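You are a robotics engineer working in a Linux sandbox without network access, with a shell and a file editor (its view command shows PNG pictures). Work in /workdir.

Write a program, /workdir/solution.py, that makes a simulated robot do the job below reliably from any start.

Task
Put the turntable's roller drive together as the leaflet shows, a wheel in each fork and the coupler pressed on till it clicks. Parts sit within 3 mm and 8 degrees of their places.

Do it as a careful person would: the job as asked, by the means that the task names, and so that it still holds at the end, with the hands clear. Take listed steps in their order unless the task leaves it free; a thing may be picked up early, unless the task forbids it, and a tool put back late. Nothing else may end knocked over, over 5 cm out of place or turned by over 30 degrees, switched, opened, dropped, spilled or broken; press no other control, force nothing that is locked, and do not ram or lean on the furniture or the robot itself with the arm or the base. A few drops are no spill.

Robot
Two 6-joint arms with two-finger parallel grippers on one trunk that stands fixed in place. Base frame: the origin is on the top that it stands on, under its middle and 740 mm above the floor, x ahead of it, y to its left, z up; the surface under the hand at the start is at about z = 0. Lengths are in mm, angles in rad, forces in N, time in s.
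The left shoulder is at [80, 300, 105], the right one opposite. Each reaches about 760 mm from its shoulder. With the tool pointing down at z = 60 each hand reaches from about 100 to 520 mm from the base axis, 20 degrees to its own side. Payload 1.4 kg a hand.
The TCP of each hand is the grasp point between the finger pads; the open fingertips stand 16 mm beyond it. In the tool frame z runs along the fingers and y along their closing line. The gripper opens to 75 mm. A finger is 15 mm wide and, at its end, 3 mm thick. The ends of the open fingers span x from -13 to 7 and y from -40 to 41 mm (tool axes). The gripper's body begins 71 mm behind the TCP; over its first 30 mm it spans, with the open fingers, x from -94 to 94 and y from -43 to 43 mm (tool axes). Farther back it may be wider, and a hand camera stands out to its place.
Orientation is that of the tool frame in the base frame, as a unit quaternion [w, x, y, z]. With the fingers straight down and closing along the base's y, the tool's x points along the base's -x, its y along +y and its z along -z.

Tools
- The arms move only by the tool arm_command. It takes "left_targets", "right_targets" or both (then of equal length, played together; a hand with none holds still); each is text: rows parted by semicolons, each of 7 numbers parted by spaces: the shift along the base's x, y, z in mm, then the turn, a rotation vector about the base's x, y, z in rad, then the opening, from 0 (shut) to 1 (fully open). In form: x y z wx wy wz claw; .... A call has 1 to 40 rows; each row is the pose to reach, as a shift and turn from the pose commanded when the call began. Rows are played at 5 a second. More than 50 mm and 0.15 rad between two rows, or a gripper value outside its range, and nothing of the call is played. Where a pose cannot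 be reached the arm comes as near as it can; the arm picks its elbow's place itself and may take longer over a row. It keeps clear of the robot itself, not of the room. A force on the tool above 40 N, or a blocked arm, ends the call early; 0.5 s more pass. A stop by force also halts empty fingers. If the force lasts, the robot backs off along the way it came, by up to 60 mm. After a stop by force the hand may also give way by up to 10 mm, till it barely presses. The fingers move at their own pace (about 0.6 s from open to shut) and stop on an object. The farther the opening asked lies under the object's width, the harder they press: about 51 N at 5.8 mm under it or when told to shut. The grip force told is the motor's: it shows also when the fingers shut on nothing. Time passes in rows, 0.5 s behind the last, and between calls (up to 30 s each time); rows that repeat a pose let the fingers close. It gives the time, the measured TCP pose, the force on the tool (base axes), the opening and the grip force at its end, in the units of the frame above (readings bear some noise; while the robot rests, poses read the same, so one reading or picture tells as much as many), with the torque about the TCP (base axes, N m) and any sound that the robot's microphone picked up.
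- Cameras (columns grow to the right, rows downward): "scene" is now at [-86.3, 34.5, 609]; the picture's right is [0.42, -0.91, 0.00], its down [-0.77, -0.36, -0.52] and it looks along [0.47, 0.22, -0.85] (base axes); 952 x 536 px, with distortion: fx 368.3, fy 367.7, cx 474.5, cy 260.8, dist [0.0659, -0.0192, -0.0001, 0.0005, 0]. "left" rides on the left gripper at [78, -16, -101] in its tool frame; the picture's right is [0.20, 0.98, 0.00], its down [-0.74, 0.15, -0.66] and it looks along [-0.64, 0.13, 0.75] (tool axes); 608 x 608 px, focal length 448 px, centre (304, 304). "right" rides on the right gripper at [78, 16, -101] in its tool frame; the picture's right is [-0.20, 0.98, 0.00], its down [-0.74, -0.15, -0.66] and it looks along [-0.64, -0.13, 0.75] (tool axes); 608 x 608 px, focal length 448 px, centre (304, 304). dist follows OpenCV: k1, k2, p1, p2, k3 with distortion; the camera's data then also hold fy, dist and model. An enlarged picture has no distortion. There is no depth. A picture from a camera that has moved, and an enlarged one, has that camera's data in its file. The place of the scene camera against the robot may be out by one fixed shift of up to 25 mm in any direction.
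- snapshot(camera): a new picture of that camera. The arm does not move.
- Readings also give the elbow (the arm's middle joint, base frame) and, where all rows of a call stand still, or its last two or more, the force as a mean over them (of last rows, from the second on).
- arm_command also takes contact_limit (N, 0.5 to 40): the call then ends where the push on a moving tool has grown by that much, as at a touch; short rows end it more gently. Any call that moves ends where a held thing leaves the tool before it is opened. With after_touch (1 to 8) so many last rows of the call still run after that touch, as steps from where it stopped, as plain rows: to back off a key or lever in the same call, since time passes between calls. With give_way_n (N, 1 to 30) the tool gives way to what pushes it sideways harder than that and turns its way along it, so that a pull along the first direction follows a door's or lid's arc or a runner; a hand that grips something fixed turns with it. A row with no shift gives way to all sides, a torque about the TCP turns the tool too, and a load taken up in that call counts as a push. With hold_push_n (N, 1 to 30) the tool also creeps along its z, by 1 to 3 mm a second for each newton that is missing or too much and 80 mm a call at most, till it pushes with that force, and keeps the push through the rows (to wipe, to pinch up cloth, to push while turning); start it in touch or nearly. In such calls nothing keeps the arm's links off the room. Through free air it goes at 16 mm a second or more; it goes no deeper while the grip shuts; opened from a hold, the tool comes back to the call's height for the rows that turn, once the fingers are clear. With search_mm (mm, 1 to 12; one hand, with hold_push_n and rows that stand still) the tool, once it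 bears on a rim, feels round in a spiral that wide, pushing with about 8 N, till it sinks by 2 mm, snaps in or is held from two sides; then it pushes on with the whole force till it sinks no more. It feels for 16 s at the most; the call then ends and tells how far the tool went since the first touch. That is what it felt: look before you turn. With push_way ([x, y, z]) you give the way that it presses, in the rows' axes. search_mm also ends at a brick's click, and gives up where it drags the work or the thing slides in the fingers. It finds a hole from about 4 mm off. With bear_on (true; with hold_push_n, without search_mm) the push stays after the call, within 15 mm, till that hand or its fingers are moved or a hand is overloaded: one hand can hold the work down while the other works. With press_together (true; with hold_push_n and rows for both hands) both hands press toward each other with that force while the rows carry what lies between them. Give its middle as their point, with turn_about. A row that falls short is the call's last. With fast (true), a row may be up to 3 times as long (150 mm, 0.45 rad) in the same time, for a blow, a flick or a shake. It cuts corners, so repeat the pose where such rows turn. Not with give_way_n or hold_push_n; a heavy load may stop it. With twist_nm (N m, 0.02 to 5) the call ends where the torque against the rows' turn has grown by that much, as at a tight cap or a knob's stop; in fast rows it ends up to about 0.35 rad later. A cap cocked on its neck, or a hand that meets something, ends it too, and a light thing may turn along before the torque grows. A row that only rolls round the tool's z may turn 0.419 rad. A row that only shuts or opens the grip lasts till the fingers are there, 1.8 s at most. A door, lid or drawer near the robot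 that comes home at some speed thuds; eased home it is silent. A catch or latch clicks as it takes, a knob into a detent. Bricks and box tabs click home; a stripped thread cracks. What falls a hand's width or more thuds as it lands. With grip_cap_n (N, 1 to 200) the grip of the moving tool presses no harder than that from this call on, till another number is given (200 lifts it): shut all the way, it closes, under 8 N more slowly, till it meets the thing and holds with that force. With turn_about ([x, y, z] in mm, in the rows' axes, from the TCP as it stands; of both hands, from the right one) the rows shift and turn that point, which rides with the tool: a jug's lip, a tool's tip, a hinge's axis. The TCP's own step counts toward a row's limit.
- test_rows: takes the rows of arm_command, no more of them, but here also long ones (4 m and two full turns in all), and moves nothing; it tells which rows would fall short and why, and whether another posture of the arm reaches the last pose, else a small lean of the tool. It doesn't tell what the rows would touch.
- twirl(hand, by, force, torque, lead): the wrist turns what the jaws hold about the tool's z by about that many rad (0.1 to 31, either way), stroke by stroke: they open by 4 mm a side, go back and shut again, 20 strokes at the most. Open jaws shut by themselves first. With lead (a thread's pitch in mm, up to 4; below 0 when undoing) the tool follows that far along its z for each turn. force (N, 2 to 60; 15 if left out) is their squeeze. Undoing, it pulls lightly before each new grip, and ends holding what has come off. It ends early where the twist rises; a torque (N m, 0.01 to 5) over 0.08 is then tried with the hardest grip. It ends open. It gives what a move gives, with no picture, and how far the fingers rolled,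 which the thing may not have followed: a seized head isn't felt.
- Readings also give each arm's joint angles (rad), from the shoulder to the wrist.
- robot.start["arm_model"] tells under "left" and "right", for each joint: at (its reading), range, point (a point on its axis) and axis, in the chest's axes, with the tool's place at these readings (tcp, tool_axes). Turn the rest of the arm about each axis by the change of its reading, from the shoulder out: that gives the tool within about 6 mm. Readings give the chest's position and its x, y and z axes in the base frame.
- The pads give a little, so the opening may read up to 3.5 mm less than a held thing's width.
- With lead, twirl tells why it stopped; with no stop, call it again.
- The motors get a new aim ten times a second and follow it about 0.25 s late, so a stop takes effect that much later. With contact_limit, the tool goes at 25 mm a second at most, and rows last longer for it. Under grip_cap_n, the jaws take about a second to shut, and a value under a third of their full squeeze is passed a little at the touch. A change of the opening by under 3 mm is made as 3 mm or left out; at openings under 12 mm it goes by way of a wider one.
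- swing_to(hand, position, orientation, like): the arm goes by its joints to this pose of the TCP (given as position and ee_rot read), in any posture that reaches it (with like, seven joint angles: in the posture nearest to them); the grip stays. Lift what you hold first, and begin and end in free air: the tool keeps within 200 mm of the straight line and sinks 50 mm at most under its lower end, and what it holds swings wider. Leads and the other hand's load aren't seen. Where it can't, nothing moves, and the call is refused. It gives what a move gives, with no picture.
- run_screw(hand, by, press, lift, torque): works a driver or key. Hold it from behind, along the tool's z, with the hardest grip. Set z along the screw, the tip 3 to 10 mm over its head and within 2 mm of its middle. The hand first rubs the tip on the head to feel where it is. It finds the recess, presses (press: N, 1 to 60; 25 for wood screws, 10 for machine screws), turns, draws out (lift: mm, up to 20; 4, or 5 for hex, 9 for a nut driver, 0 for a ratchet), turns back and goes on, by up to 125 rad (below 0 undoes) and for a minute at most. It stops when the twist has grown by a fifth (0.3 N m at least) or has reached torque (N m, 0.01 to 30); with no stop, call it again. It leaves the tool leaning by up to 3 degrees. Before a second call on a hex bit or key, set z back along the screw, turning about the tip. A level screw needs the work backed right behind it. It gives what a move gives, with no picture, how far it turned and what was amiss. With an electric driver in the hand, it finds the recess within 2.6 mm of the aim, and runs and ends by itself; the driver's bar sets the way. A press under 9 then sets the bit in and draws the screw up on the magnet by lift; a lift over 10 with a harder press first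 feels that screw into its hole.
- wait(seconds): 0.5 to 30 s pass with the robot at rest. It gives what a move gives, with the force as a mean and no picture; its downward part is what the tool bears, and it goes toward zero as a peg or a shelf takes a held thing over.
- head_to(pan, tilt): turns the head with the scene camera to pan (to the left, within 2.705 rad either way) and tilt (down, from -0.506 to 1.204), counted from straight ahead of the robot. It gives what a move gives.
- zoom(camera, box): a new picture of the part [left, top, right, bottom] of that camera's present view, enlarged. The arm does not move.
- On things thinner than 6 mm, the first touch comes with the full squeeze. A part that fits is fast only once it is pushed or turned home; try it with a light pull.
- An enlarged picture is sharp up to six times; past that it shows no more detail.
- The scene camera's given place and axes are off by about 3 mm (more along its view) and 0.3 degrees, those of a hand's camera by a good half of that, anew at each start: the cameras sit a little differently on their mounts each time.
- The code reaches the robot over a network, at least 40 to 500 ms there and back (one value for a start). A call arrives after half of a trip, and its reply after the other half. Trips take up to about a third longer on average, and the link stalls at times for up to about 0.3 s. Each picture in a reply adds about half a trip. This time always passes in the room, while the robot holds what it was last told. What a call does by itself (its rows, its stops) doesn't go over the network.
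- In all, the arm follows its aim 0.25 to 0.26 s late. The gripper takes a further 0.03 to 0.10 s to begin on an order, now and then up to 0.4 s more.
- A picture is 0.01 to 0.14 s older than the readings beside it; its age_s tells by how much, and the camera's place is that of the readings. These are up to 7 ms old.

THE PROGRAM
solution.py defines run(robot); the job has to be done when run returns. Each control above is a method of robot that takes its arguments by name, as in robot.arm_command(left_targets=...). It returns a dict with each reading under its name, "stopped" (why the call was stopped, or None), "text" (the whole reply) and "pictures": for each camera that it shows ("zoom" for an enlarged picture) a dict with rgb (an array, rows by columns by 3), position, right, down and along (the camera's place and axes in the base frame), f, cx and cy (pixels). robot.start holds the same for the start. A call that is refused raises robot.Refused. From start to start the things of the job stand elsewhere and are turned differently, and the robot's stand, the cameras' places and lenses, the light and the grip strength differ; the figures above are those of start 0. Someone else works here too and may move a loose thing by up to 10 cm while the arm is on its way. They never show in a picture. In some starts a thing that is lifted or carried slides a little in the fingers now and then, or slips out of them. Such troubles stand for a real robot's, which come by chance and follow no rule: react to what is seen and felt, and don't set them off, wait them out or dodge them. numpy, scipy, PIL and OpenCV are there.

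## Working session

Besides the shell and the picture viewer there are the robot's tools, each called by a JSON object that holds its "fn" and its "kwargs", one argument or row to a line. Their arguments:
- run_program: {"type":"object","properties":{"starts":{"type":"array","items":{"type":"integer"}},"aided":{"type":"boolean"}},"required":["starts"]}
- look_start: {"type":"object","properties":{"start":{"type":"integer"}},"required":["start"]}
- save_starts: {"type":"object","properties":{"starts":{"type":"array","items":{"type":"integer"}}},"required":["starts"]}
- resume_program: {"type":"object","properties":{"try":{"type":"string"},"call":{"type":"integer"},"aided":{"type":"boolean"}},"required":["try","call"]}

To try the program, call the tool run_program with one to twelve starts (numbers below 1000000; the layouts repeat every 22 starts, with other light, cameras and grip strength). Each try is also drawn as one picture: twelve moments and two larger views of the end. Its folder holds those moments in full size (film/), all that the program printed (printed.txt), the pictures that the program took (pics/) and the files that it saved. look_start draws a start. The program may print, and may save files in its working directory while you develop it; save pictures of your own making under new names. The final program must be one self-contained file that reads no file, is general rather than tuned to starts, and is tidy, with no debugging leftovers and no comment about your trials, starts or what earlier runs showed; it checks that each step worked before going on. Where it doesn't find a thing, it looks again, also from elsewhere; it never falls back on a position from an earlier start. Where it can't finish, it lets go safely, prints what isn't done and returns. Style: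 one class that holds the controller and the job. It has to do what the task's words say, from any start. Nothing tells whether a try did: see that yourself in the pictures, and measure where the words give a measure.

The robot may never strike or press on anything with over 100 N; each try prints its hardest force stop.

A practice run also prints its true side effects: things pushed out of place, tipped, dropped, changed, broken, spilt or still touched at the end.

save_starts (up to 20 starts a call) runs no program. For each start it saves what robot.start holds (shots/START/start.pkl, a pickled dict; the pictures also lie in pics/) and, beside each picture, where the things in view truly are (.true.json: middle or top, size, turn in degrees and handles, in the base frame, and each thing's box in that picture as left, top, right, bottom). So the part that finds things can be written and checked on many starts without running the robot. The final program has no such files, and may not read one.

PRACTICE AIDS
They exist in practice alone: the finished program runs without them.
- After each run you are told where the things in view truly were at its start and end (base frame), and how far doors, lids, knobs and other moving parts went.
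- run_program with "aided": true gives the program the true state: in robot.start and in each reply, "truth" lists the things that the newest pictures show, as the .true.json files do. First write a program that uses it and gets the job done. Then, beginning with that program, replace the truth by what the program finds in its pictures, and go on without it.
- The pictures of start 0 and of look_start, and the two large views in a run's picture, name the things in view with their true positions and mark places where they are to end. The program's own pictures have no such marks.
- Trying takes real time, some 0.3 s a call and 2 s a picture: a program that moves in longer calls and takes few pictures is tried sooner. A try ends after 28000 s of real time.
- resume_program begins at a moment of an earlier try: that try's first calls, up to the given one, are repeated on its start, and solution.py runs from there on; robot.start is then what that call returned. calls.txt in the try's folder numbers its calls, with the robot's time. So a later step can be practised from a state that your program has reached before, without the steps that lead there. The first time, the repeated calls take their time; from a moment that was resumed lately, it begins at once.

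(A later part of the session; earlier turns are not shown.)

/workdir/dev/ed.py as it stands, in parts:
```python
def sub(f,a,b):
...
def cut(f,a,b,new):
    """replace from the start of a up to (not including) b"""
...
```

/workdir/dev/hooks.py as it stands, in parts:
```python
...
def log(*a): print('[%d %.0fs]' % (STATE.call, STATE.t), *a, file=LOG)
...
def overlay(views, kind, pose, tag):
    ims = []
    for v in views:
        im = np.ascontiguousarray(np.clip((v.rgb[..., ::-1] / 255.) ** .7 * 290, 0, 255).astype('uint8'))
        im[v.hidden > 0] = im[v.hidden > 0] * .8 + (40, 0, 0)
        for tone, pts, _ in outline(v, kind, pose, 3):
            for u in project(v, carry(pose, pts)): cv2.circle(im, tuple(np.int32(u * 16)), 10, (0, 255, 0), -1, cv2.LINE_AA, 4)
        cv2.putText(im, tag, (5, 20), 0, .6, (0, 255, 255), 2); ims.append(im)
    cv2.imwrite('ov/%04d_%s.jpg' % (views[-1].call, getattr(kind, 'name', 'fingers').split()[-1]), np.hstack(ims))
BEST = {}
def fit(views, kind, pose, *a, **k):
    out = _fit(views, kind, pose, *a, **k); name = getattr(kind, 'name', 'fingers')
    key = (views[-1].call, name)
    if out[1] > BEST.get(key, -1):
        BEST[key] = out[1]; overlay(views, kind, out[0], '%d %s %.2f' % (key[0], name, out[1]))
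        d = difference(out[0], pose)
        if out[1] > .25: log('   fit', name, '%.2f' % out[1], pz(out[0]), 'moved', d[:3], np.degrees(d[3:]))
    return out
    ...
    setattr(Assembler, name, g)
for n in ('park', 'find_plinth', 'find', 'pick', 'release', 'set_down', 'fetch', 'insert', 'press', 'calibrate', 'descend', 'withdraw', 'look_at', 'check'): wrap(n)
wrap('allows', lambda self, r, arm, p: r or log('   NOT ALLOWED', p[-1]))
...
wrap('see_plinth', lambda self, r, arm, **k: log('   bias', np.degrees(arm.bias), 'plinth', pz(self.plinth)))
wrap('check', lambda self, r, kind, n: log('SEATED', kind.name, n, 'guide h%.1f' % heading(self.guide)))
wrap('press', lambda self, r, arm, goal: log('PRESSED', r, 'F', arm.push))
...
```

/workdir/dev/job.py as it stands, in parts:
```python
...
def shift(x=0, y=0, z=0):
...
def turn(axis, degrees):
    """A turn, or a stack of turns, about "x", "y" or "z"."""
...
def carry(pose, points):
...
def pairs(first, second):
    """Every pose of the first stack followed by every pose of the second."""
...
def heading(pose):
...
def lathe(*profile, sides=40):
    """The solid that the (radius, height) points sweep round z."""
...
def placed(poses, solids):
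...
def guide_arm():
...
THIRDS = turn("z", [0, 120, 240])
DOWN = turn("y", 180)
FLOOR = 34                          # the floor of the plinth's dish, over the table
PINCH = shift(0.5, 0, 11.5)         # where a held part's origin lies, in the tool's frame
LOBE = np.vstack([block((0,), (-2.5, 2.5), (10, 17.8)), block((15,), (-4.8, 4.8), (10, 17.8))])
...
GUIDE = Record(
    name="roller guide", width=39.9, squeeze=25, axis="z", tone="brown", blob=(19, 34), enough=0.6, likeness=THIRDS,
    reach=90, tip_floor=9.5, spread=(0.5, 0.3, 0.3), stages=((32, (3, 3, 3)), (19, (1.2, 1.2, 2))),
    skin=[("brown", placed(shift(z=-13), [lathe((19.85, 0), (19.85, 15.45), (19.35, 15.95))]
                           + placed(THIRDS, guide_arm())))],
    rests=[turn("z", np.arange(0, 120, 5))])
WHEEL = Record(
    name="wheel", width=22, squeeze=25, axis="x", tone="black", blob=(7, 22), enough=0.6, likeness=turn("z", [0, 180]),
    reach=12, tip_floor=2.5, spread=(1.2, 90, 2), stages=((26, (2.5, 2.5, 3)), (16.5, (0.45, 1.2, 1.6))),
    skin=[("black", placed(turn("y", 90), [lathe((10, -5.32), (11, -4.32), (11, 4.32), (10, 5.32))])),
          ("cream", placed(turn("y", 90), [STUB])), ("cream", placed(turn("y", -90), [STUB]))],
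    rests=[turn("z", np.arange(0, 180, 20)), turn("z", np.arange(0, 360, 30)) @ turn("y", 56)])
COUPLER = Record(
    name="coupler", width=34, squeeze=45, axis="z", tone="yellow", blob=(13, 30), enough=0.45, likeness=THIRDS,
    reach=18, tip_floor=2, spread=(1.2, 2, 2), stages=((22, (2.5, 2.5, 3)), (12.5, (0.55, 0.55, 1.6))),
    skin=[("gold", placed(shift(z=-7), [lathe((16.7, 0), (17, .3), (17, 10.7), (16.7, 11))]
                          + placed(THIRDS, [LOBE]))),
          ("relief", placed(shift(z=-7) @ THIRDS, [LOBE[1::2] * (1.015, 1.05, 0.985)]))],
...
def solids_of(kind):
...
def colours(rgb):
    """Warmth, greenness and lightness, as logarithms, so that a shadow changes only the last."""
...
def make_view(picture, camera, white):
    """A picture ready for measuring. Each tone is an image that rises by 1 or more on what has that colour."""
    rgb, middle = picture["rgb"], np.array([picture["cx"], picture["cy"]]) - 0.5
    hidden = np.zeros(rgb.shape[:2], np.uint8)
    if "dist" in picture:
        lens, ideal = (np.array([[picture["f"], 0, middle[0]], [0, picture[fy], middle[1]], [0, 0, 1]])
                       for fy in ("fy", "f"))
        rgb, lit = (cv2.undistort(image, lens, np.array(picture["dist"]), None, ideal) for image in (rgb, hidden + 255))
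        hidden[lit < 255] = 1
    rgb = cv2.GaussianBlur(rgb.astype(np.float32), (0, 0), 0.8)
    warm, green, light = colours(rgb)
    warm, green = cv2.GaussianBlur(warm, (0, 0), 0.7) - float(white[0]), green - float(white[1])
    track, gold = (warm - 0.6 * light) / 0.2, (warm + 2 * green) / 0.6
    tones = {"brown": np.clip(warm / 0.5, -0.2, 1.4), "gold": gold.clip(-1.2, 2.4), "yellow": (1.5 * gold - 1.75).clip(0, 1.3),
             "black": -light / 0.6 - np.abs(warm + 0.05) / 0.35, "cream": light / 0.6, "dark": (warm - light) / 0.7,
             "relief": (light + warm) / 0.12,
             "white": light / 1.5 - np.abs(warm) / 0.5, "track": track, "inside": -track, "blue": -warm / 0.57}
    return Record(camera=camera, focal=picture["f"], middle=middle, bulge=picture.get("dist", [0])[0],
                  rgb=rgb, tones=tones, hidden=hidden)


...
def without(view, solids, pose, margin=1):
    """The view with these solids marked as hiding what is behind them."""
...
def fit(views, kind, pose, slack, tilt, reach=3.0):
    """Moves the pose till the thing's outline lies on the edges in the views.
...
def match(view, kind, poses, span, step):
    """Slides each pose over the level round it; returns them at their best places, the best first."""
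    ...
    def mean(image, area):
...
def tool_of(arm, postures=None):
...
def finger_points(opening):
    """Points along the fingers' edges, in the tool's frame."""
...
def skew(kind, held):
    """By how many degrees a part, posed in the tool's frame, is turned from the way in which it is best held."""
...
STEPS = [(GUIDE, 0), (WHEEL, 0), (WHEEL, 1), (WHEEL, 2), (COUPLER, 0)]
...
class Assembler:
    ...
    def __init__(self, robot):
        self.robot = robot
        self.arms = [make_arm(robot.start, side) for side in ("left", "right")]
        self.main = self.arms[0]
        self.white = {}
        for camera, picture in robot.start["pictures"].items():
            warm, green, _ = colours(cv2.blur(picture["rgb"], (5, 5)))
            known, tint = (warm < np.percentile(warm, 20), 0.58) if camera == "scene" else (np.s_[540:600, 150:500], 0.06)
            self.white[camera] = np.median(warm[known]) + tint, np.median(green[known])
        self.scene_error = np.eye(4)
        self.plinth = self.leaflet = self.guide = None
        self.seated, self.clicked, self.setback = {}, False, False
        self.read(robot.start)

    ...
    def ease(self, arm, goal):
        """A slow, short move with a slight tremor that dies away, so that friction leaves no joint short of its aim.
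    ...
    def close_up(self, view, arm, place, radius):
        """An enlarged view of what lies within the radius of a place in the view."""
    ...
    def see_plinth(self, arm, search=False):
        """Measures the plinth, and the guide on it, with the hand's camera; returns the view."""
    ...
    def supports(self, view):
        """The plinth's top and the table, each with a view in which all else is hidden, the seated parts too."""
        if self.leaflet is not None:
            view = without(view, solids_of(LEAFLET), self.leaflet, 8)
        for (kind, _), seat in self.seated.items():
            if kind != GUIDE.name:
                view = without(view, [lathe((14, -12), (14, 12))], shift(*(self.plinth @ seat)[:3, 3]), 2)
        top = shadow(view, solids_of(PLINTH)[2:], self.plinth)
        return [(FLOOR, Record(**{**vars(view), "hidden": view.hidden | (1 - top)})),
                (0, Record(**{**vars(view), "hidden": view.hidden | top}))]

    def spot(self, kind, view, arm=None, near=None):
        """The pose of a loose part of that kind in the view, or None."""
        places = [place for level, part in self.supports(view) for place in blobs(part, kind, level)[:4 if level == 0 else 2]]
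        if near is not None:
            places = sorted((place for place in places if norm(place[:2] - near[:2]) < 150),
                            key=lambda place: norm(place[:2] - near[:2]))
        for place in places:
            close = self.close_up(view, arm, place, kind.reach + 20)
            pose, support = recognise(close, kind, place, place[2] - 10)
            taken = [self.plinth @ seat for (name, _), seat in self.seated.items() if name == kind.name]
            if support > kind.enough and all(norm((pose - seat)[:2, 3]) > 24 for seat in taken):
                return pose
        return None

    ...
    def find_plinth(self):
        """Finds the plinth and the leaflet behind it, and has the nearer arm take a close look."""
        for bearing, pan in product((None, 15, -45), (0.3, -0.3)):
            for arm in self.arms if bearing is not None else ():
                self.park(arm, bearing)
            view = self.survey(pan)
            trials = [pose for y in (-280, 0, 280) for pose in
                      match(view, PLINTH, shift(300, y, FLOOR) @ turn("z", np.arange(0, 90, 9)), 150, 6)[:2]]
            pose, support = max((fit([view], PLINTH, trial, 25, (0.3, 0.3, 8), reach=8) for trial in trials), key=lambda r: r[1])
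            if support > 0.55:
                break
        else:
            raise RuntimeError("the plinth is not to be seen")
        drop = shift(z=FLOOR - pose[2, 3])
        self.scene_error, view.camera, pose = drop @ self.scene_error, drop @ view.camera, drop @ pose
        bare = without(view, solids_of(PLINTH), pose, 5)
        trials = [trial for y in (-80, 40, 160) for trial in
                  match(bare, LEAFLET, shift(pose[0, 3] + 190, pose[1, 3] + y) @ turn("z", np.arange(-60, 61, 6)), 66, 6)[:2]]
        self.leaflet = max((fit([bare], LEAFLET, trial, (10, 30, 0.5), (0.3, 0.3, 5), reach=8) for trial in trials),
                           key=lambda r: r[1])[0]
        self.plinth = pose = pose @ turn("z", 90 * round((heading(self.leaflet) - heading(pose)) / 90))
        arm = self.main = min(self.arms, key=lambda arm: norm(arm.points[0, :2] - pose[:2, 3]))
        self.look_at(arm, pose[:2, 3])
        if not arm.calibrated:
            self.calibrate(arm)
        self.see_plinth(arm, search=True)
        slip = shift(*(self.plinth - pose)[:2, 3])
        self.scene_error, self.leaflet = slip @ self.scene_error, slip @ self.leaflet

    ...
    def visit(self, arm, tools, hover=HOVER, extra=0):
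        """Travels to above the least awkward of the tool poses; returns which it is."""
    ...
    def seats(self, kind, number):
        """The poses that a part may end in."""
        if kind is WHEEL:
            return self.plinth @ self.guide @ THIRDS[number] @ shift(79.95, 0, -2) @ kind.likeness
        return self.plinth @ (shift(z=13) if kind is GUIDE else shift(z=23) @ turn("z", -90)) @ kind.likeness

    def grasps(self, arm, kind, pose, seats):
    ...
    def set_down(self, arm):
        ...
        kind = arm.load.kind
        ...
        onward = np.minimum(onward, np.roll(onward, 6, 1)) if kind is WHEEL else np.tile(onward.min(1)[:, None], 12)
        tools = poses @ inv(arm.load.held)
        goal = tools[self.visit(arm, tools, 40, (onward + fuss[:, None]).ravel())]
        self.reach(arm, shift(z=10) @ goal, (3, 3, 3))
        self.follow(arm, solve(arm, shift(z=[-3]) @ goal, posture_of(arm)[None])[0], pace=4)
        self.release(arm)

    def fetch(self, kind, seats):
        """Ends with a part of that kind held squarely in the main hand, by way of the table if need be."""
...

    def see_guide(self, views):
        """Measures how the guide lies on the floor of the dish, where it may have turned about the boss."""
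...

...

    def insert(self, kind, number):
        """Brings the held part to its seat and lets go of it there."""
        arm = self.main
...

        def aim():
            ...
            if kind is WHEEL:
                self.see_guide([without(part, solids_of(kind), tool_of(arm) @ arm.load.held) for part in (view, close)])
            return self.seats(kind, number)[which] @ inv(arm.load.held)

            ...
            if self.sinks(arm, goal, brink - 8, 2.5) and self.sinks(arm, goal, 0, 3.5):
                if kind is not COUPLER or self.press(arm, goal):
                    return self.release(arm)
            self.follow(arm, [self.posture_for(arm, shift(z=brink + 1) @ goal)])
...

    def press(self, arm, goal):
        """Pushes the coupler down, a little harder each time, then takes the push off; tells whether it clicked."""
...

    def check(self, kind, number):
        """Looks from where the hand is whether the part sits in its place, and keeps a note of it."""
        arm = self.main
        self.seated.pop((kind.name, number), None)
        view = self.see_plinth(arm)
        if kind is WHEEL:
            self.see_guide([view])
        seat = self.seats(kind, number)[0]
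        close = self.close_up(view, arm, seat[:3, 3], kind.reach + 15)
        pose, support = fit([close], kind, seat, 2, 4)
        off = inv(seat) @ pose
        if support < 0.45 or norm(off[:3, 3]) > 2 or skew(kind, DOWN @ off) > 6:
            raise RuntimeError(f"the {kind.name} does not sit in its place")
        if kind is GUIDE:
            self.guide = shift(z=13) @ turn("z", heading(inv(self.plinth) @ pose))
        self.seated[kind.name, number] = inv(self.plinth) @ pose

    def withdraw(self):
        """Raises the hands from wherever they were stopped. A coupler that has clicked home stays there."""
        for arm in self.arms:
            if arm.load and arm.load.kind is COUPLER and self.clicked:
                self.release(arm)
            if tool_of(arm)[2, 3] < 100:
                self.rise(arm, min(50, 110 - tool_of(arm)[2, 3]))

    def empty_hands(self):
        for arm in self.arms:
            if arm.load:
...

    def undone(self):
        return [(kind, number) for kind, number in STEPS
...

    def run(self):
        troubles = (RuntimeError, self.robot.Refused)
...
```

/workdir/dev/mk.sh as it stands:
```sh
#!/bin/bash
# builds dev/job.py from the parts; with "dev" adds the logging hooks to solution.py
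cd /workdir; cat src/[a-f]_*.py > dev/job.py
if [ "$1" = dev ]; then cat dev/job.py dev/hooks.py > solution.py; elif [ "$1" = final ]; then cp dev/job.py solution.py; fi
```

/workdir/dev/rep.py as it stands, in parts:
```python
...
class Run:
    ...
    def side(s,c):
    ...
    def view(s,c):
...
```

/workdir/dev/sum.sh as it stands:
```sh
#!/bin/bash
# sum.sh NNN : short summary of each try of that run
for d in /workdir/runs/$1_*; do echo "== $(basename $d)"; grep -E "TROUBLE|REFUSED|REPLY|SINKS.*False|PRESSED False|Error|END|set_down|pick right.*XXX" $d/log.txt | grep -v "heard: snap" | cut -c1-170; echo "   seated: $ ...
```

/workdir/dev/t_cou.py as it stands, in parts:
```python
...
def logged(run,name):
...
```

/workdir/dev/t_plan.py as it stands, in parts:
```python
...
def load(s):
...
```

```bash
cd /workdir && . dev/env && cat > dev/t_br.py <<'E'
from t_cou import *
import random; random.seed(1)
FORKS=THIRDS@shift(79.95,0,-2); res={}
for run in sorted(os.path.basename(d) for d in glob.glob('runs/020_*')):
    R=Run(run); G=logged(run,'roller guide')
    L=[(c,s,p) for c,(s,p) in G.items() if s>.4 and c in R.P and 'zoom' in R.P[c]]
    loose=[x for x in L if R.C[x[0]]['guide'] is None]; 
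    for c,s,p in loose:
        v=R.view(c); warm,green,light=colours(v.rgb); warm=cv2.GaussianBlur(warm,(0,0),.7)-float(R.C[c]['white'][0]); out=[]
        for k in (0,.5,.9):
            v.tones['brown']=np.clip(warm/.5,-.2,1.4)-k*light; q,sup=fit([v],GUIDE,p,3,2); out.append((sup,norm((q-p)[:3,3])))
        res.setdefault((R.side(c)=='scene','table' if p[2,3]<30 else 'plinth' if norm((p-R.C[c]['plinth'])[:2,3])<20 else 'air'),[]).append(np.ravel(out))
for k,v in res.items(): v=np.array(v); print(k,len(v),'min',v.min(0)[::2],'mean',v.mean(0)[::2],'moved',v.mean(0)[1::2])
E
python dev/t_br.py
```

```text
(False, 'table') 62 min [0.61 0.67 0.66] mean [0.76 0.79 0.79] moved [0.01 0.03 0.06]
(False, 'air') 12 min [0.85 0.89 0.89] mean [0.88 0.91 0.92] moved [0.01 0.02 0.03]
(False, 'plinth') 51 min [0.8  0.82 0.83] mean [0.86 0.9  0.9 ] moved [0.01 0.02 0.03]
(True, 'table') 8 min [0.4  0.4  0.39] mean [0.58 0.59 0.58] moved [0.28 0.31 0.59]
```

```bash
cd /workdir && . dev/env && python - <<'E'
from ed import *
sub('a','''    skin=[("brown", placed(shift(z=-13), [lathe((19.85, 0), (19.85, 15.45), (19.35, 15.95))]
                           + placed(THIRDS, guide_arm())))],''','''    skin=[("dark", placed(shift(z=-13), [lathe((19.85, 0), (19.85, 15.45), (19.35, 15.95))]
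                          + placed(THIRDS, guide_arm())))],''')
sub('a','''DOWN = turn("y", 180)
''','''DOWN = turn("y", 180)
FORKS = THIRDS @ shift(79.95, 0, -2)    # where the wheels sit, in the guide's frame
''')
cut('b','''    track, gold =''','''    return Record(camera''','''    brown, gold = np.clip(warm / 0.5, -0.2, 1.4), (warm + 2 * green) / 0.6
    track = (warm - 0.6 * light) / 0.2
    tones = {"brown": brown, "dark": brown - 0.9 * light,
             "yellow": (1.5 * gold - 1.75).clip(0, 1.3), "gold": gold.clip(-1.2, 2.4), "relief": (light + warm) / 0.12,
             "black": -light / 0.6 - np.abs(warm + 0.05) / 0.35, "cream": light / 0.6,
             "white": light / 1.5 - np.abs(warm) / 0.5, "track": track, "inside": -track, "blue": -warm / 0.57}
''')
sub('d','''        self.plinth = self.leaflet = self.guide = None
        self.seated, self.clicked, self.setback = {}, False, False
''','''        self.plinth = self.leaflet = None
        self.guide = shift(z=13)            # the seated guide's pose in the plinth's frame
        self.seated = set()                 # the steps whose parts were seen in their places
        self.clicked = self.setback = self.unsure = False
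''')
sub('e','''        for (kind, _), seat in self.seated.items():
            if kind != GUIDE.name:
                view = without(view, [lathe((14, -12), (14, 12))], shift(*(self.plinth @ seat)[:3, 3]), 2)
''','''        for seat in self.plinth @ self.guide @ FORKS[self.filled()]:
            view = without(view, [lathe((14, -12), (14, 12))], seat, 2)
''')
sub('e','''            taken = [self.plinth @ seat for (name, _), seat in self.seated.items() if name == kind.name]
''','''            taken = self.plinth @ self.guide @ FORKS[self.filled()] if kind is WHEEL else []
''')
sub('f','''self.plinth @ self.guide @ THIRDS[number] @ shift(79.95, 0, -2) @ kind.likeness''','''self.plinth @ self.guide @ FORKS[number] @ kind.likeness''')
sub('f','''        tools = poses @ inv(arm.load.held)
        goal =''','''        tools = poses @ inv(arm.load.held)
        tools = shift(z=(2 - carry(tools, finger_points(kind.width))[..., 2].min(1)).clip(0)) @ tools
        goal =''')
cut('f','    def see_guide(','    def insert(','''    def see_guide(self, views, forks):
        """Measures how the guide, with wheels in these forks, lies in the dish, where it may have turned."""
        whole = Record(skin=[("dark", solids_of(GUIDE) + placed(FORKS[forks], solids_of(WHEEL)[:1]))])

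        def measure(guess):
            return fit(views, whole, guess, (1.5, 1.5, 0.001), (0.001, 0.001, 3), reach=4)

        pose, support = measure(self.plinth @ self.guide)
        if support < 0.7:
            trials = match(views[0], whole, self.plinth @ self.guide @ turn("z", np.arange(-57, 60, 3)), 0, 2)
            pose, support = max([(pose, support)] + [measure(trial) for trial in trials[:2]], key=lambda r: r[1])
        if support < 0.42 or norm((pose - self.plinth)[:2, 3]) > 4:
            self.seated.discard((GUIDE.name, 0))
            raise RuntimeError("the roller guide is not where it was put")
        self.guide = inv(self.plinth) @ pose

''')
sub('f','''        arm = self.main
        which = self.visit(''','''        arm, self.unsure = self.main, True
        which = self.visit(''')
sub('f','''                self.see_guide([without(part, solids_of(kind), tool_of(arm) @ arm.load.held) for part in (view, close)])
''','''                views = [without(part, solids_of(kind), tool_of(arm) @ arm.load.held) for part in (view, close)]
                self.see_guide(views, self.filled())
''')
sub('f','''                if kind is not COUPLER or self.press(arm, goal):
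''','''                if kind is WHEEL:
                    self.square_guide(arm, goal)
                if kind is not COUPLER or self.press(arm, goal):
''')
sub('f','''    def press(self''','''    def square_guide(self, arm, goal):
        """Turns a guide that has strayed back to its place, by the wheel that is still held in its fork."""
        if abs(heading(self.guide)) > 2.5:
            back = turn("z", -np.clip(heading(self.guide), -12, 12))
            self.ease(arm, self.plinth @ back @ inv(self.plinth) @ goal)
            self.guide = back @ self.guide

    def press(self''')
cut('f','    def check(','    def withdraw(','''    def check(self, kind, number):
        """Tells, by a look from where the hand is, whether the guide or a wheel sits in its place."""
        arm = self.main
        view = self.see_plinth(arm)
        if kind is WHEEL:
            self.see_guide([view], sorted({*self.filled(), number}))
        seat = self.seats(kind, number)[0]
        close = self.close_up(view, arm, seat[:3, 3], kind.reach + 15)
        pose, support = fit([close], kind, seat, (0.5, 0.2, 3) if kind is WHEEL else 2, 3)
        off = inv(seat) @ pose
        self.seated.discard((kind.name, number))
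        if support < 0.42 or norm(off[:3, 3] + (0, 0, 0.7)) > 2.6 or max(skew(kind, DOWN @ off), abs(heading(off))) > 7:
            return False
        if kind is GUIDE:
            self.guide = shift(z=13) @ turn("z", heading(off))
        self.seated.add((kind.name, number))
        return True

    def inspect(self, kind, number):
        """Tells whether the guide or a wheel sits in its place, with a second look from the side if need be."""
        for turns in ((0, 15, -15), (60, 90, 120)):
            self.visit(self.main, pairs(self.seats(kind, number), turn("z", turns)) @ DOWN @ inv(PINCH), 60)
            if self.check(kind, number):
                return True
        return False

''')
cut('f','    def undone(','    def run(self)','''    def filled(self):
        return [number for number in range(3) if (WHEEL.name, number) in self.seated]

    def undone(self):
        return [(kind, number) for kind, number in STEPS
                if not (self.clicked if kind is COUPLER else (kind.name, number) in self.seated)]

    def next_step(self):
        """Fits the next part or, when all are on, looks the wheels over once more; tells whether the job is done."""
        self.withdraw()
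        if self.plinth is None:
            self.find_plinth()
        self.empty_hands()
        if not self.undone():
            return all(self.inspect(WHEEL, number) for number in range(3))
        kind, number = self.undone()[0]
        if kind is COUPLER or not (self.unsure and self.inspect(kind, number)):
            self.unsure = False
            self.fetch(kind, self.seats(kind, number))
            self.insert(kind, number)
            if kind is not COUPLER and not self.check(kind, number):
                raise RuntimeError(f"the {kind.name} does not sit in its place")
        self.unsure = False
        return False

''')
sub('h',"""log('SEATED', kind.name, n,""","""log('SEATED' if r else 'TROUBLE NOT SEATED', kind.name, n,""")
sub('h',"'look_at', 'check')","'look_at', 'check', 'inspect')")
sub('h',"getattr(kind, 'name', 'fingers').split()","getattr(kind, 'name', 'whole').split()")
sub('h',"name = getattr(kind, 'name', 'fingers')","name = getattr(kind, 'name', 'whole')")
E
dev/mk.sh dev; python -c "import job"; sed -i 's/^for d in/for d in/; s/grep -E "TROUBLE|/grep -E "TROUBLE|NOT ALLOWED|/' dev/sum.sh
```

```text
(no output)
```

{"fn": "run_program", "kwargs": {
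  "starts": [1,2,8,14,15,16,17,18,19,20,21,10],
  "aided": true
}}

```text
start 1: the program ran to its end; ended at 1679 s after 1151 calls; force stops 0; side effects: none; picture: runs/022_start1/film.png
truly, at the start (base frame, mm): turntable plinth middle [323.0, 360.0, 30.0], turned -80.0 degrees; roller guide middle [353.0, 619.0, 8.0], turned 25.0 degrees; turntable wheel middle [308.0, 21.0, 11.0], turned 44.0 degrees; turntable wheel middle [206.0, 163.0, 11.0], turned -41.0 degrees; drive coupler middle [394.0, 78.0, 9.0], turned 179.0 degrees; wheel rest middle [232.0, 15.0, 4.0], turned -90.0 degrees
truly, at the end (base frame, mm): turntable plinth middle [237.0, 364.0, 30.0], turned -80.0 degrees; roller guide middle [226.0, 376.0, 42.0], turned 44.0 degrees; turntable wheel middle [123.0, 394.0, 11.0], turned -124.0 degrees; turntable wheel middle [182.0, 422.0, 45.0], turned 133.0 degrees; drive coupler middle [394.0, 78.0, 9.0], turned 179.0 degrees; wheel rest middle [232.0, 15.0, 4.0], turned -90.0 degrees
Trying again, as the plinth is not where it was seen.
Trying again, as no loose wheel is to be seen.
Trying again, as no loose wheel is to be seen.
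Trying again, as no loose wheel is to be seen.
Trying again, as no loose wheel is to be seen.
dev stop

start 2: the program ran to its end; ended at 476 s after 296 calls; force stops 0; side effects: none; picture: runs/022_start2/film.png
truly, at the start (base frame, mm): turntable plinth middle [265.0, -218.0, 30.0], turned 73.0 degrees; roller guide middle [221.0, 85.0, 8.0], turned -140.0 degrees; turntable wheel middle [362.0, -496.0, 11.0], turned -20.0 degrees; turntable wheel middle [317.0, -509.0, 11.0], turned 63.0 degrees; turntable wheel middle [94.0, -538.0, 11.0], turned 124.0 degrees; drive coupler middle [95.0, -428.0, 9.0], turned -171.0 degrees; wheel rest middle [232.0, -485.0, 4.0], turned -90.0 degrees; leaflet middle [575.0, -94.0, 133.0], turned -81.0 degrees
truly, at the end (base frame, mm): turntable plinth middle [265.0, -218.0, 30.0], turned 73.0 degrees; roller guide middle [253.0, -230.0, 42.0], turned 134.0 degrees; turntable wheel middle [178.0, 14.0, 11.0], turned 57.0 degrees; turntable wheel middle [247.0, -140.0, 45.0], turned -76.0 degrees; turntable wheel middle [342.0, -240.0, 45.0], turned 164.0 degrees; drive coupler middle [95.0, -428.0, 9.0], turned -171.0 degrees; leaflet middle [575.0, -94.0, 133.0], turned -81.0 degrees
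Trying again, as the wheel slipped out of the fingers.
Trying again, as the right arm was stopped: out of reach.
Trying again, as the right arm has no clear posture for its next step.
Trying again, as the right arm has no clear posture for its next step.
Trying again, as the right arm has no clear posture for its next step.
dev stop

start 8: the program ran to its end; ended at 366 s after 232 calls; force stops 0; side effects: none; picture: runs/022_start8/film.png
truly, at the start (base frame, mm): turntable plinth middle [241.0, 236.0, 30.0], turned 177.0 degrees; roller guide middle [201.0, 563.0, 8.0], turned -32.0 degrees; turntable wheel middle [83.0, 94.0, 11.0], turned -25.0 degrees; turntable wheel middle [122.0, -3.0, 11.0], turned 12.0 degrees; turntable wheel middle [330.0, 0.0, 11.0], turned -1.0 degrees; drive coupler middle [-41.0, 96.0, 9.0], turned -141.0 degrees; leaflet middle [551.0, 288.0, 133.0], turned -89.0 degrees; wheel rest middle [182.0, -35.0, 4.0], turned -90.0 degrees
truly, at the end (base frame, mm): turntable plinth middle [241.0, 236.0, 30.0], turned 177.0 degrees; roller guide middle [257.0, 234.0, 42.0], turned -97.0 degrees; turntable wheel middle [191.0, 172.0, 45.0], turned -127.0 degrees; turntable wheel middle [319.0, 226.0, 45.0], turned -8.0 degrees; turntable wheel middle [209.0, 310.0, 45.0], turned -68.0 degrees; drive coupler middle [241.0, 236.0, 60.0], turned 28.0 degrees; leaflet middle [551.0, 288.0, 133.0], turned -89.0 degrees; wheel rest middle [182.0, -35.0, 4.0], turned -90.0 degrees

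start 14: the program ran to its end; ended at 496 s after 295 calls; force stops 0; side effects: none; picture: runs/022_start14/film.png
truly, at the start (base frame, mm): turntable plinth middle [353.0, 203.0, 30.0], turned -93.0 degrees; roller guide middle [351.0, 455.0, 8.0], turned 12.0 degrees; turntable wheel middle [398.0, 32.0, 11.0], turned -165.0 degrees; turntable wheel middle [182.0, 113.0, 11.0], turned 129.0 degrees; turntable wheel middle [463.0, 20.0, 11.0], turned 170.0 degrees; drive coupler middle [227.0, -208.0, 9.0], turned 142.0 degrees; leaflet middle [602.0, 217.0, 133.0], turned -89.0 degrees; wheel rest middle [232.0, -85.0, 4.0], turned -90.0 degrees
truly, at the end (base frame, mm): turntable plinth middle [353.0, 203.0, 30.0], turned -93.0 degrees; roller guide middle [370.0, 202.0, 42.0], turned -94.0 degrees; turntable wheel middle [318.0, 276.0, 45.0], turned 116.0 degrees; turntable wheel middle [309.0, 137.0, 45.0], turned 56.0 degrees; turntable wheel middle [433.0, 197.0, 45.0], turned 176.0 degrees; drive coupler middle [353.0, 203.0, 60.0], turned 147.0 degrees; wheel rest middle [232.0, -85.0, 4.0], turned -90.0 degrees; leaflet middle [602.0, 217.0, 133.0], turned -89.0 degrees
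Trying again, as the coupler slipped out of the fingers.

start 15: the program ran to its end; ended at 391 s after 237 calls; force stops 0; side effects: none; picture: runs/022_start15/film.png
truly, at the start (base frame, mm): turntable plinth middle [278.0, 327.0, 30.0], turned -88.0 degrees; roller guide middle [343.0, 609.0, 8.0], turned 135.0 degrees; turntable wheel middle [375.0, 165.0, 11.0], turned 157.0 degrees; turntable wheel middle [433.0, 94.0, 11.0], turned -58.0 degrees; turntable wheel middle [133.0, -36.0, 11.0], turned -52.0 degrees; drive coupler middle [171.0, 91.0, 9.0], turned -59.0 degrees; leaflet middle [595.0, 418.0, 133.0], turned -90.0 degrees; wheel rest middle [232.0, 15.0, 4.0], turned -90.0 degrees
truly, at the end (base frame, mm): turntable plinth middle [278.0, 327.0, 30.0], turned -88.0 degrees; roller guide middle [270.0, 341.0, 42.0], turned 30.0 degrees; turntable wheel middle [357.0, 327.0, 45.0], turned 180.0 degrees; turntable wheel middle [237.0, 258.0, 45.0], turned 60.0 degrees; turntable wheel middle [239.0, 397.0, 45.0], turned -60.0 degrees; drive coupler middle [278.0, 327.0, 60.0], turned -88.0 degrees; wheel rest middle [232.0, 15.0, 4.0], turned -90.0 degrees; leaflet middle [595.0, 418.0, 133.0], turned -90.0 degrees

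start 16: the program ran to its end; ended at 341 s after 239 calls; force stops 0; side effects: none; picture: runs/022_start16/film.png
truly, at the start (base frame, mm): turntable plinth middle [302.0, 268.0, 30.0], turned -83.0 degrees; roller guide middle [305.0, 518.0, 8.0], turned -161.0 degrees; turntable wheel middle [330.0, 44.0, 11.0], turned 139.0 degrees; turntable wheel middle [167.0, 101.0, 11.0], turned 62.0 degrees; turntable wheel middle [421.0, -19.0, 11.0], turned -147.0 degrees; drive coupler middle [353.0, -52.0, 9.0], turned 131.0 degrees; leaflet middle [593.0, 285.0, 133.0], turned -92.0 degrees; wheel rest middle [229.0, 14.0, 4.0], turned -109.0 degrees
truly, at the end (base frame, mm): turntable plinth middle [302.0, 268.0, 30.0], turned -83.0 degrees; roller guide middle [294.0, 253.0, 42.0], turned 154.0 degrees; turntable wheel middle [381.0, 273.0, 45.0], turned -176.0 degrees; turntable wheel middle [267.0, 196.0, 45.0], turned 64.0 degrees; turntable wheel middle [258.0, 334.0, 45.0], turned -56.0 degrees; drive coupler middle [302.0, 268.0, 60.0], turned -83.0 degrees; wheel rest middle [229.0, 14.0, 4.0], turned -109.0 degrees; leaflet middle [593.0, 285.0, 133.0], turned -92.0 degrees

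start 17: the program ran to its end; ended at 394 s after 295 calls; force stops 0; side effects: none; picture: runs/022_start17/film.png
truly, at the start (base frame, mm): turntable plinth middle [341.0, 122.0, 30.0], turned 88.0 degrees; roller guide middle [305.0, 420.0, 8.0], turned 79.0 degrees; turntable wheel middle [148.0, -137.0, 11.0], turned 109.0 degrees; turntable wheel middle [342.0, -150.0, 11.0], turned -173.0 degrees; turntable wheel middle [227.0, -321.0, 11.0], turned 21.0 degrees; drive coupler middle [79.0, -43.0, 9.0], turned 95.0 degrees; wheel rest middle [232.0, -185.0, 4.0], turned -90.0 degrees; leaflet middle [595.0, 122.0, 133.0], turned -87.0 degrees
truly, at the end (base frame, mm): turntable plinth middle [341.0, 122.0, 30.0], turned 88.0 degrees; roller guide middle [333.0, 137.0, 42.0], turned 30.0 degrees; turntable wheel middle [302.0, 191.0, 45.0], turned 120.0 degrees; turntable wheel middle [421.0, 122.0, 45.0], turned -180.0 degrees; turntable wheel middle [302.0, 53.0, 45.0], turned 60.0 degrees; drive coupler middle [341.0, 122.0, 60.0], turned 27.0 degrees; wheel rest middle [232.0, -185.0, 4.0], turned -90.0 degrees; leaflet middle [595.0, 122.0, 133.0], turned -87.0 degrees
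Trying again, as the coupler is no longer where it was seen.

start 18: the program ran to its end; ended at 536 s after 388 calls; force stops 0; side effects: none; picture: runs/022_start18/film.png
truly, at the start (base frame, mm): turntable plinth middle [263.0, 278.0, 30.0], turned -106.0 degrees; roller guide middle [161.0, 532.0, 8.0], turned -80.0 degrees; turntable wheel middle [354.0, 19.0, 11.0], turned 38.0 degrees; turntable wheel middle [36.0, 95.0, 11.0], turned 64.0 degrees; turntable wheel middle [326.0, 100.0, 11.0], turned 100.0 degrees; drive coupler middle [103.0, 55.0, 9.0], turned 110.0 degrees; leaflet middle [532.0, 319.0, 133.0], turned -86.0 degrees; wheel rest middle [182.0, -35.0, 4.0], turned -90.0 degrees
truly, at the end (base frame, mm): turntable plinth middle [263.0, 278.0, 30.0], turned -106.0 degrees; roller guide middle [251.0, 267.0, 42.0], turned 132.0 degrees; turntable wheel middle [340.0, 254.0, 45.0], turned 163.0 degrees; turntable wheel middle [245.0, 356.0, 45.0], turned -78.0 degrees; turntable wheel middle [204.0, 224.0, 45.0], turned -138.0 degrees; drive coupler middle [263.0, 278.0, 60.0], turned 134.0 degrees; leaflet middle [532.0, 319.0, 133.0], turned -86.0 degrees; wheel rest middle [182.0, -35.0, 4.0], turned -90.0 degrees
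Trying again, as the wheel slipped out of the fingers.
Trying again, as the hand does not come to its mark.
Trying again, as the wheel slipped out of the fingers.
Trying again, as the wheel slipped out of the fingers.

start 19: the program ran to its end; ended at 341 s after 229 calls; force stops 0; side effects: none; picture: runs/022_start19/film.png
truly, at the start (base frame, mm): turntable plinth middle [267.0, 170.0, 30.0], turned -90.0 degrees; roller guide middle [311.0, 432.0, 8.0], turned 58.0 degrees; turntable wheel middle [272.0, 6.0, 11.0], turned 67.0 degrees; turntable wheel middle [89.0, -146.0, 11.0], turned -39.0 degrees; turntable wheel middle [131.0, -16.0, 11.0], turned -164.0 degrees; drive coupler middle [322.0, -57.0, 9.0], turned -118.0 degrees; leaflet middle [548.0, 212.0, 133.0], turned -89.0 degrees; wheel rest middle [182.0, -135.0, 4.0], turned -90.0 degrees
truly, at the end (base frame, mm): turntable plinth middle [267.0, 170.0, 30.0], turned -90.0 degrees; roller guide middle [260.0, 184.0, 42.0], turned 27.0 degrees; turntable wheel middle [224.0, 102.0, 45.0], turned 57.0 degrees; turntable wheel middle [347.0, 165.0, 45.0], turned -3.0 degrees; turntable wheel middle [231.0, 241.0, 45.0], turned 117.0 degrees; drive coupler middle [267.0, 170.0, 60.0], turned -90.0 degrees; wheel rest middle [182.0, -135.0, 4.0], turned -90.0 degrees; leaflet middle [548.0, 212.0, 133.0], turned -89.0 degrees

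start 20: the program ran to its end; ended at 441 s after 240 calls; force stops 0; side effects: none; picture: runs/022_start20/film.png
truly, at the start (base frame, mm): turntable plinth middle [235.0, 281.0, 30.0], turned -90.0 degrees; roller guide middle [150.0, 552.0, 8.0], turned 133.0 degrees; turntable wheel middle [99.0, -81.0, 11.0], turned -2.0 degrees; turntable wheel middle [150.0, 81.0, 11.0], turned -67.0 degrees; turntable wheel middle [175.0, -147.0, 11.0], turned 16.0 degrees; drive coupler middle [311.0, -29.0, 9.0], turned -119.0 degrees; leaflet middle [514.0, 302.0, 133.0], turned -98.0 degrees; wheel rest middle [232.0, -85.0, 4.0], turned -90.0 degrees
truly, at the end (base frame, mm): turntable plinth middle [235.0, 281.0, 30.0], turned -90.0 degrees; roller guide middle [227.0, 295.0, 42.0], turned 31.0 degrees; turntable wheel middle [195.0, 350.0, 45.0], turned -59.0 degrees; turntable wheel middle [197.0, 211.0, 45.0], turned -119.0 degrees; turntable wheel middle [316.0, 282.0, 45.0], turned 1.0 degrees; drive coupler middle [235.0, 281.0, 60.0], turned 29.0 degrees; wheel rest middle [232.0, -85.0, 4.0], turned -90.0 degrees; leaflet middle [514.0, 302.0, 133.0], turned -98.0 degrees

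start 21: the program ran to its end; ended at 196 s after 174 calls; force stops 0; side effects: none; picture: runs/022_start21/film.png
truly, at the start (base frame, mm): turntable plinth middle [289.0, 331.0, 30.0], turned 92.0 degrees; roller guide middle [310.0, 643.0, 8.0], turned 97.0 degrees; turntable wheel middle [163.0, -15.0, 11.0], turned -128.0 degrees; turntable wheel middle [52.0, 158.0, 11.0], turned -38.0 degrees; turntable wheel middle [310.0, 166.0, 11.0], turned -76.0 degrees; drive coupler middle [136.0, 114.0, 9.0], turned 156.0 degrees; leaflet middle [554.0, 338.0, 133.0], turned -97.0 degrees; wheel rest middle [232.0, 15.0, 4.0], turned -90.0 degrees
truly, at the end (base frame, mm): turntable plinth middle [289.0, 331.0, 30.0], turned 92.0 degrees; roller guide middle [281.0, 317.0, 42.0], turned 150.0 degrees; turntable wheel middle [52.0, 158.0, 11.0], turned -38.0 degrees; turntable wheel middle [310.0, 166.0, 11.0], turned -76.0 degrees; drive coupler middle [136.0, 114.0, 9.0], turned 156.0 degrees; wheel rest middle [232.0, 15.0, 4.0], turned -90.0 degrees
Trying again, as the left arm was stopped: out of reach.
Trying again, as the left arm was stopped: out of reach.
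Trying again, as the left arm was stopped: out of reach.
Trying again, as the left arm was stopped: out of reach.
Trying again, as the left hand has no way to grasp the wheel.
dev stop

start 10: the program ran to its end; ended at 168 s after 97 calls; force stops 0; side effects: none; picture: runs/022_start10/film.png
truly, at the start (base frame, mm): turntable plinth middle [302.0, -223.0, 30.0], turned 140.0 degrees; roller guide middle [183.0, 51.0, 8.0], turned 65.0 degrees; turntable wheel middle [588.0, -367.0, 11.0], turned 175.0 degrees; turntable wheel middle [436.0, -321.0, 11.0], turned 177.0 degrees; turntable wheel middle [417.0, -569.0, 11.0], turned 100.0 degrees; drive coupler middle [648.0, -404.0, 9.0], turned 73.0 degrees; leaflet middle [570.0, -93.0, 133.0], turned -54.0 degrees; wheel rest middle [507.0, -462.0, 4.0], turned -45.0 degrees
truly, at the end (base frame, mm): turntable plinth middle [302.0, -223.0, 30.0], turned 140.0 degrees; roller guide middle [273.0, 80.0, 8.0], turned 67.0 degrees; turntable wheel middle [588.0, -367.0, 11.0], turned 175.0 degrees; turntable wheel middle [417.0, -569.0, 11.0], turned 100.0 degrees; drive coupler middle [648.0, -404.0, 9.0], turned 73.0 degrees; leaflet middle [570.0, -93.0, 133.0], turned -54.0 degrees
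Trying again, as the roller guide is no longer where it was seen.
Trying again, as the roller guide is no longer where it was seen.
Trying again, as the roller guide is no longer where it was seen.
Trying again, as the roller guide is no longer where it was seen.
Trying again, as the roller guide is no longer where it was seen.
dev stop
```

```bash
cd /workdir; ls; ls dev runs | head -150; cat dev/env dev/mk.sh dev/sum.sh dev/lg.sh; wc -l src/*
```

```text
dev
pics
runs
shots
solution.py
src
start0
dev:
__pycache__
a.png
b.png
cat.py
col.py
deck.py
deck2.py
ed.py
env
fing.py
fric.py
geo.py
geo2.py
geo3.py
hooks.py
j.py
job.py
kin.py
lg.sh
lib0.py
mk.sh
off.py
rep.py
ring3.pkl
s0.png
s1.png
scn.py
sheet0.png
sheet1.png
shift.py
sum.sh
t_br.py
t_c2.py
t_c3.py
t_c4.py
t_chk.py
t_col.py
t_cou.py
t_plan.py
t_pr.py
t_pr2.py
t_pr3.py
t_rt.py
t_scene.py
tab.py
tau.py
vis.py
w.png

runs:
002_start1
004_start1
005_start1
006_start3
007_start3
008_start3
008_start4
008_start5
008_start7
009_start3
010_start3
011_start1
012_start1
012_start3
013_start1
013_start3
014_start1
015_start1
015_start3
016_start1
016_start3
017_start3
018_start0
018_start1
018_start10
018_start2
018_start3
018_start6
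019_start1
020_start0
020_start1
020_start11
020_start12
020_start13
020_start14
020_start2
020_start4
020_start5
020_start7
020_start8
020_start9
021_start0
021_start1
021_start4
021_start5
022_start1
022_start10
022_start14
022_start15
022_start16
022_start17
022_start18
022_start19
022_start2
022_start20
022_start21
022_start8
#!/bin/bash
# builds dev/job.py from the parts; with "dev" adds the logging hooks to solution.py
cd /workdir; cat src/[a-f]_*.py > dev/job.py
if [ "$1" = dev ]; then cat dev/job.py dev/hooks.py > solution.py; elif [ "$1" = final ]; then cp dev/job.py solution.py; fi
#!/bin/bash
# sum.sh NNN : short summary of each try of that run
for d in /workdir/runs/$1_*; do echo "== $(basename $d)"; grep -E "TROUBLE|NOT ALLOWED|REFUSED|REPLY|SINKS.*False|PRESSED False|Error|END|set_down|pick right.*XXX" $d/log.txt | grep -v "heard: snap" | cut -c1-170; echo "   seated: $(grep -c SEATED $d/log.txt) looks: $(grep -c look_at $d/log.txt) eases: $(grep -c ' ease ' $d/log.txt) last: $(grep TRUTH $d/log.txt | tail -1 | cut -c1-200)"; done
#!/bin/bash
# lg.sh RUN from to [grep -v pattern]
awk -v a=$2 -v b=$3 '{n=substr($1,2)+0; if (n>=a && n<=b) print}' /workdir/runs/$1/log.txt | grep -Ev "${4:-TRUTH}" | sed 's/  */ /g; s/\[ /[/g; s/ \]/]/g' | cut -c1-160
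  157 src/a_geometry.py
  243 src/b_vision.py
  129 src/c_arms.py
  197 src/d_control.py
  158 src/e_seeing.py
  320 src/f_job.py
 1204 total
```

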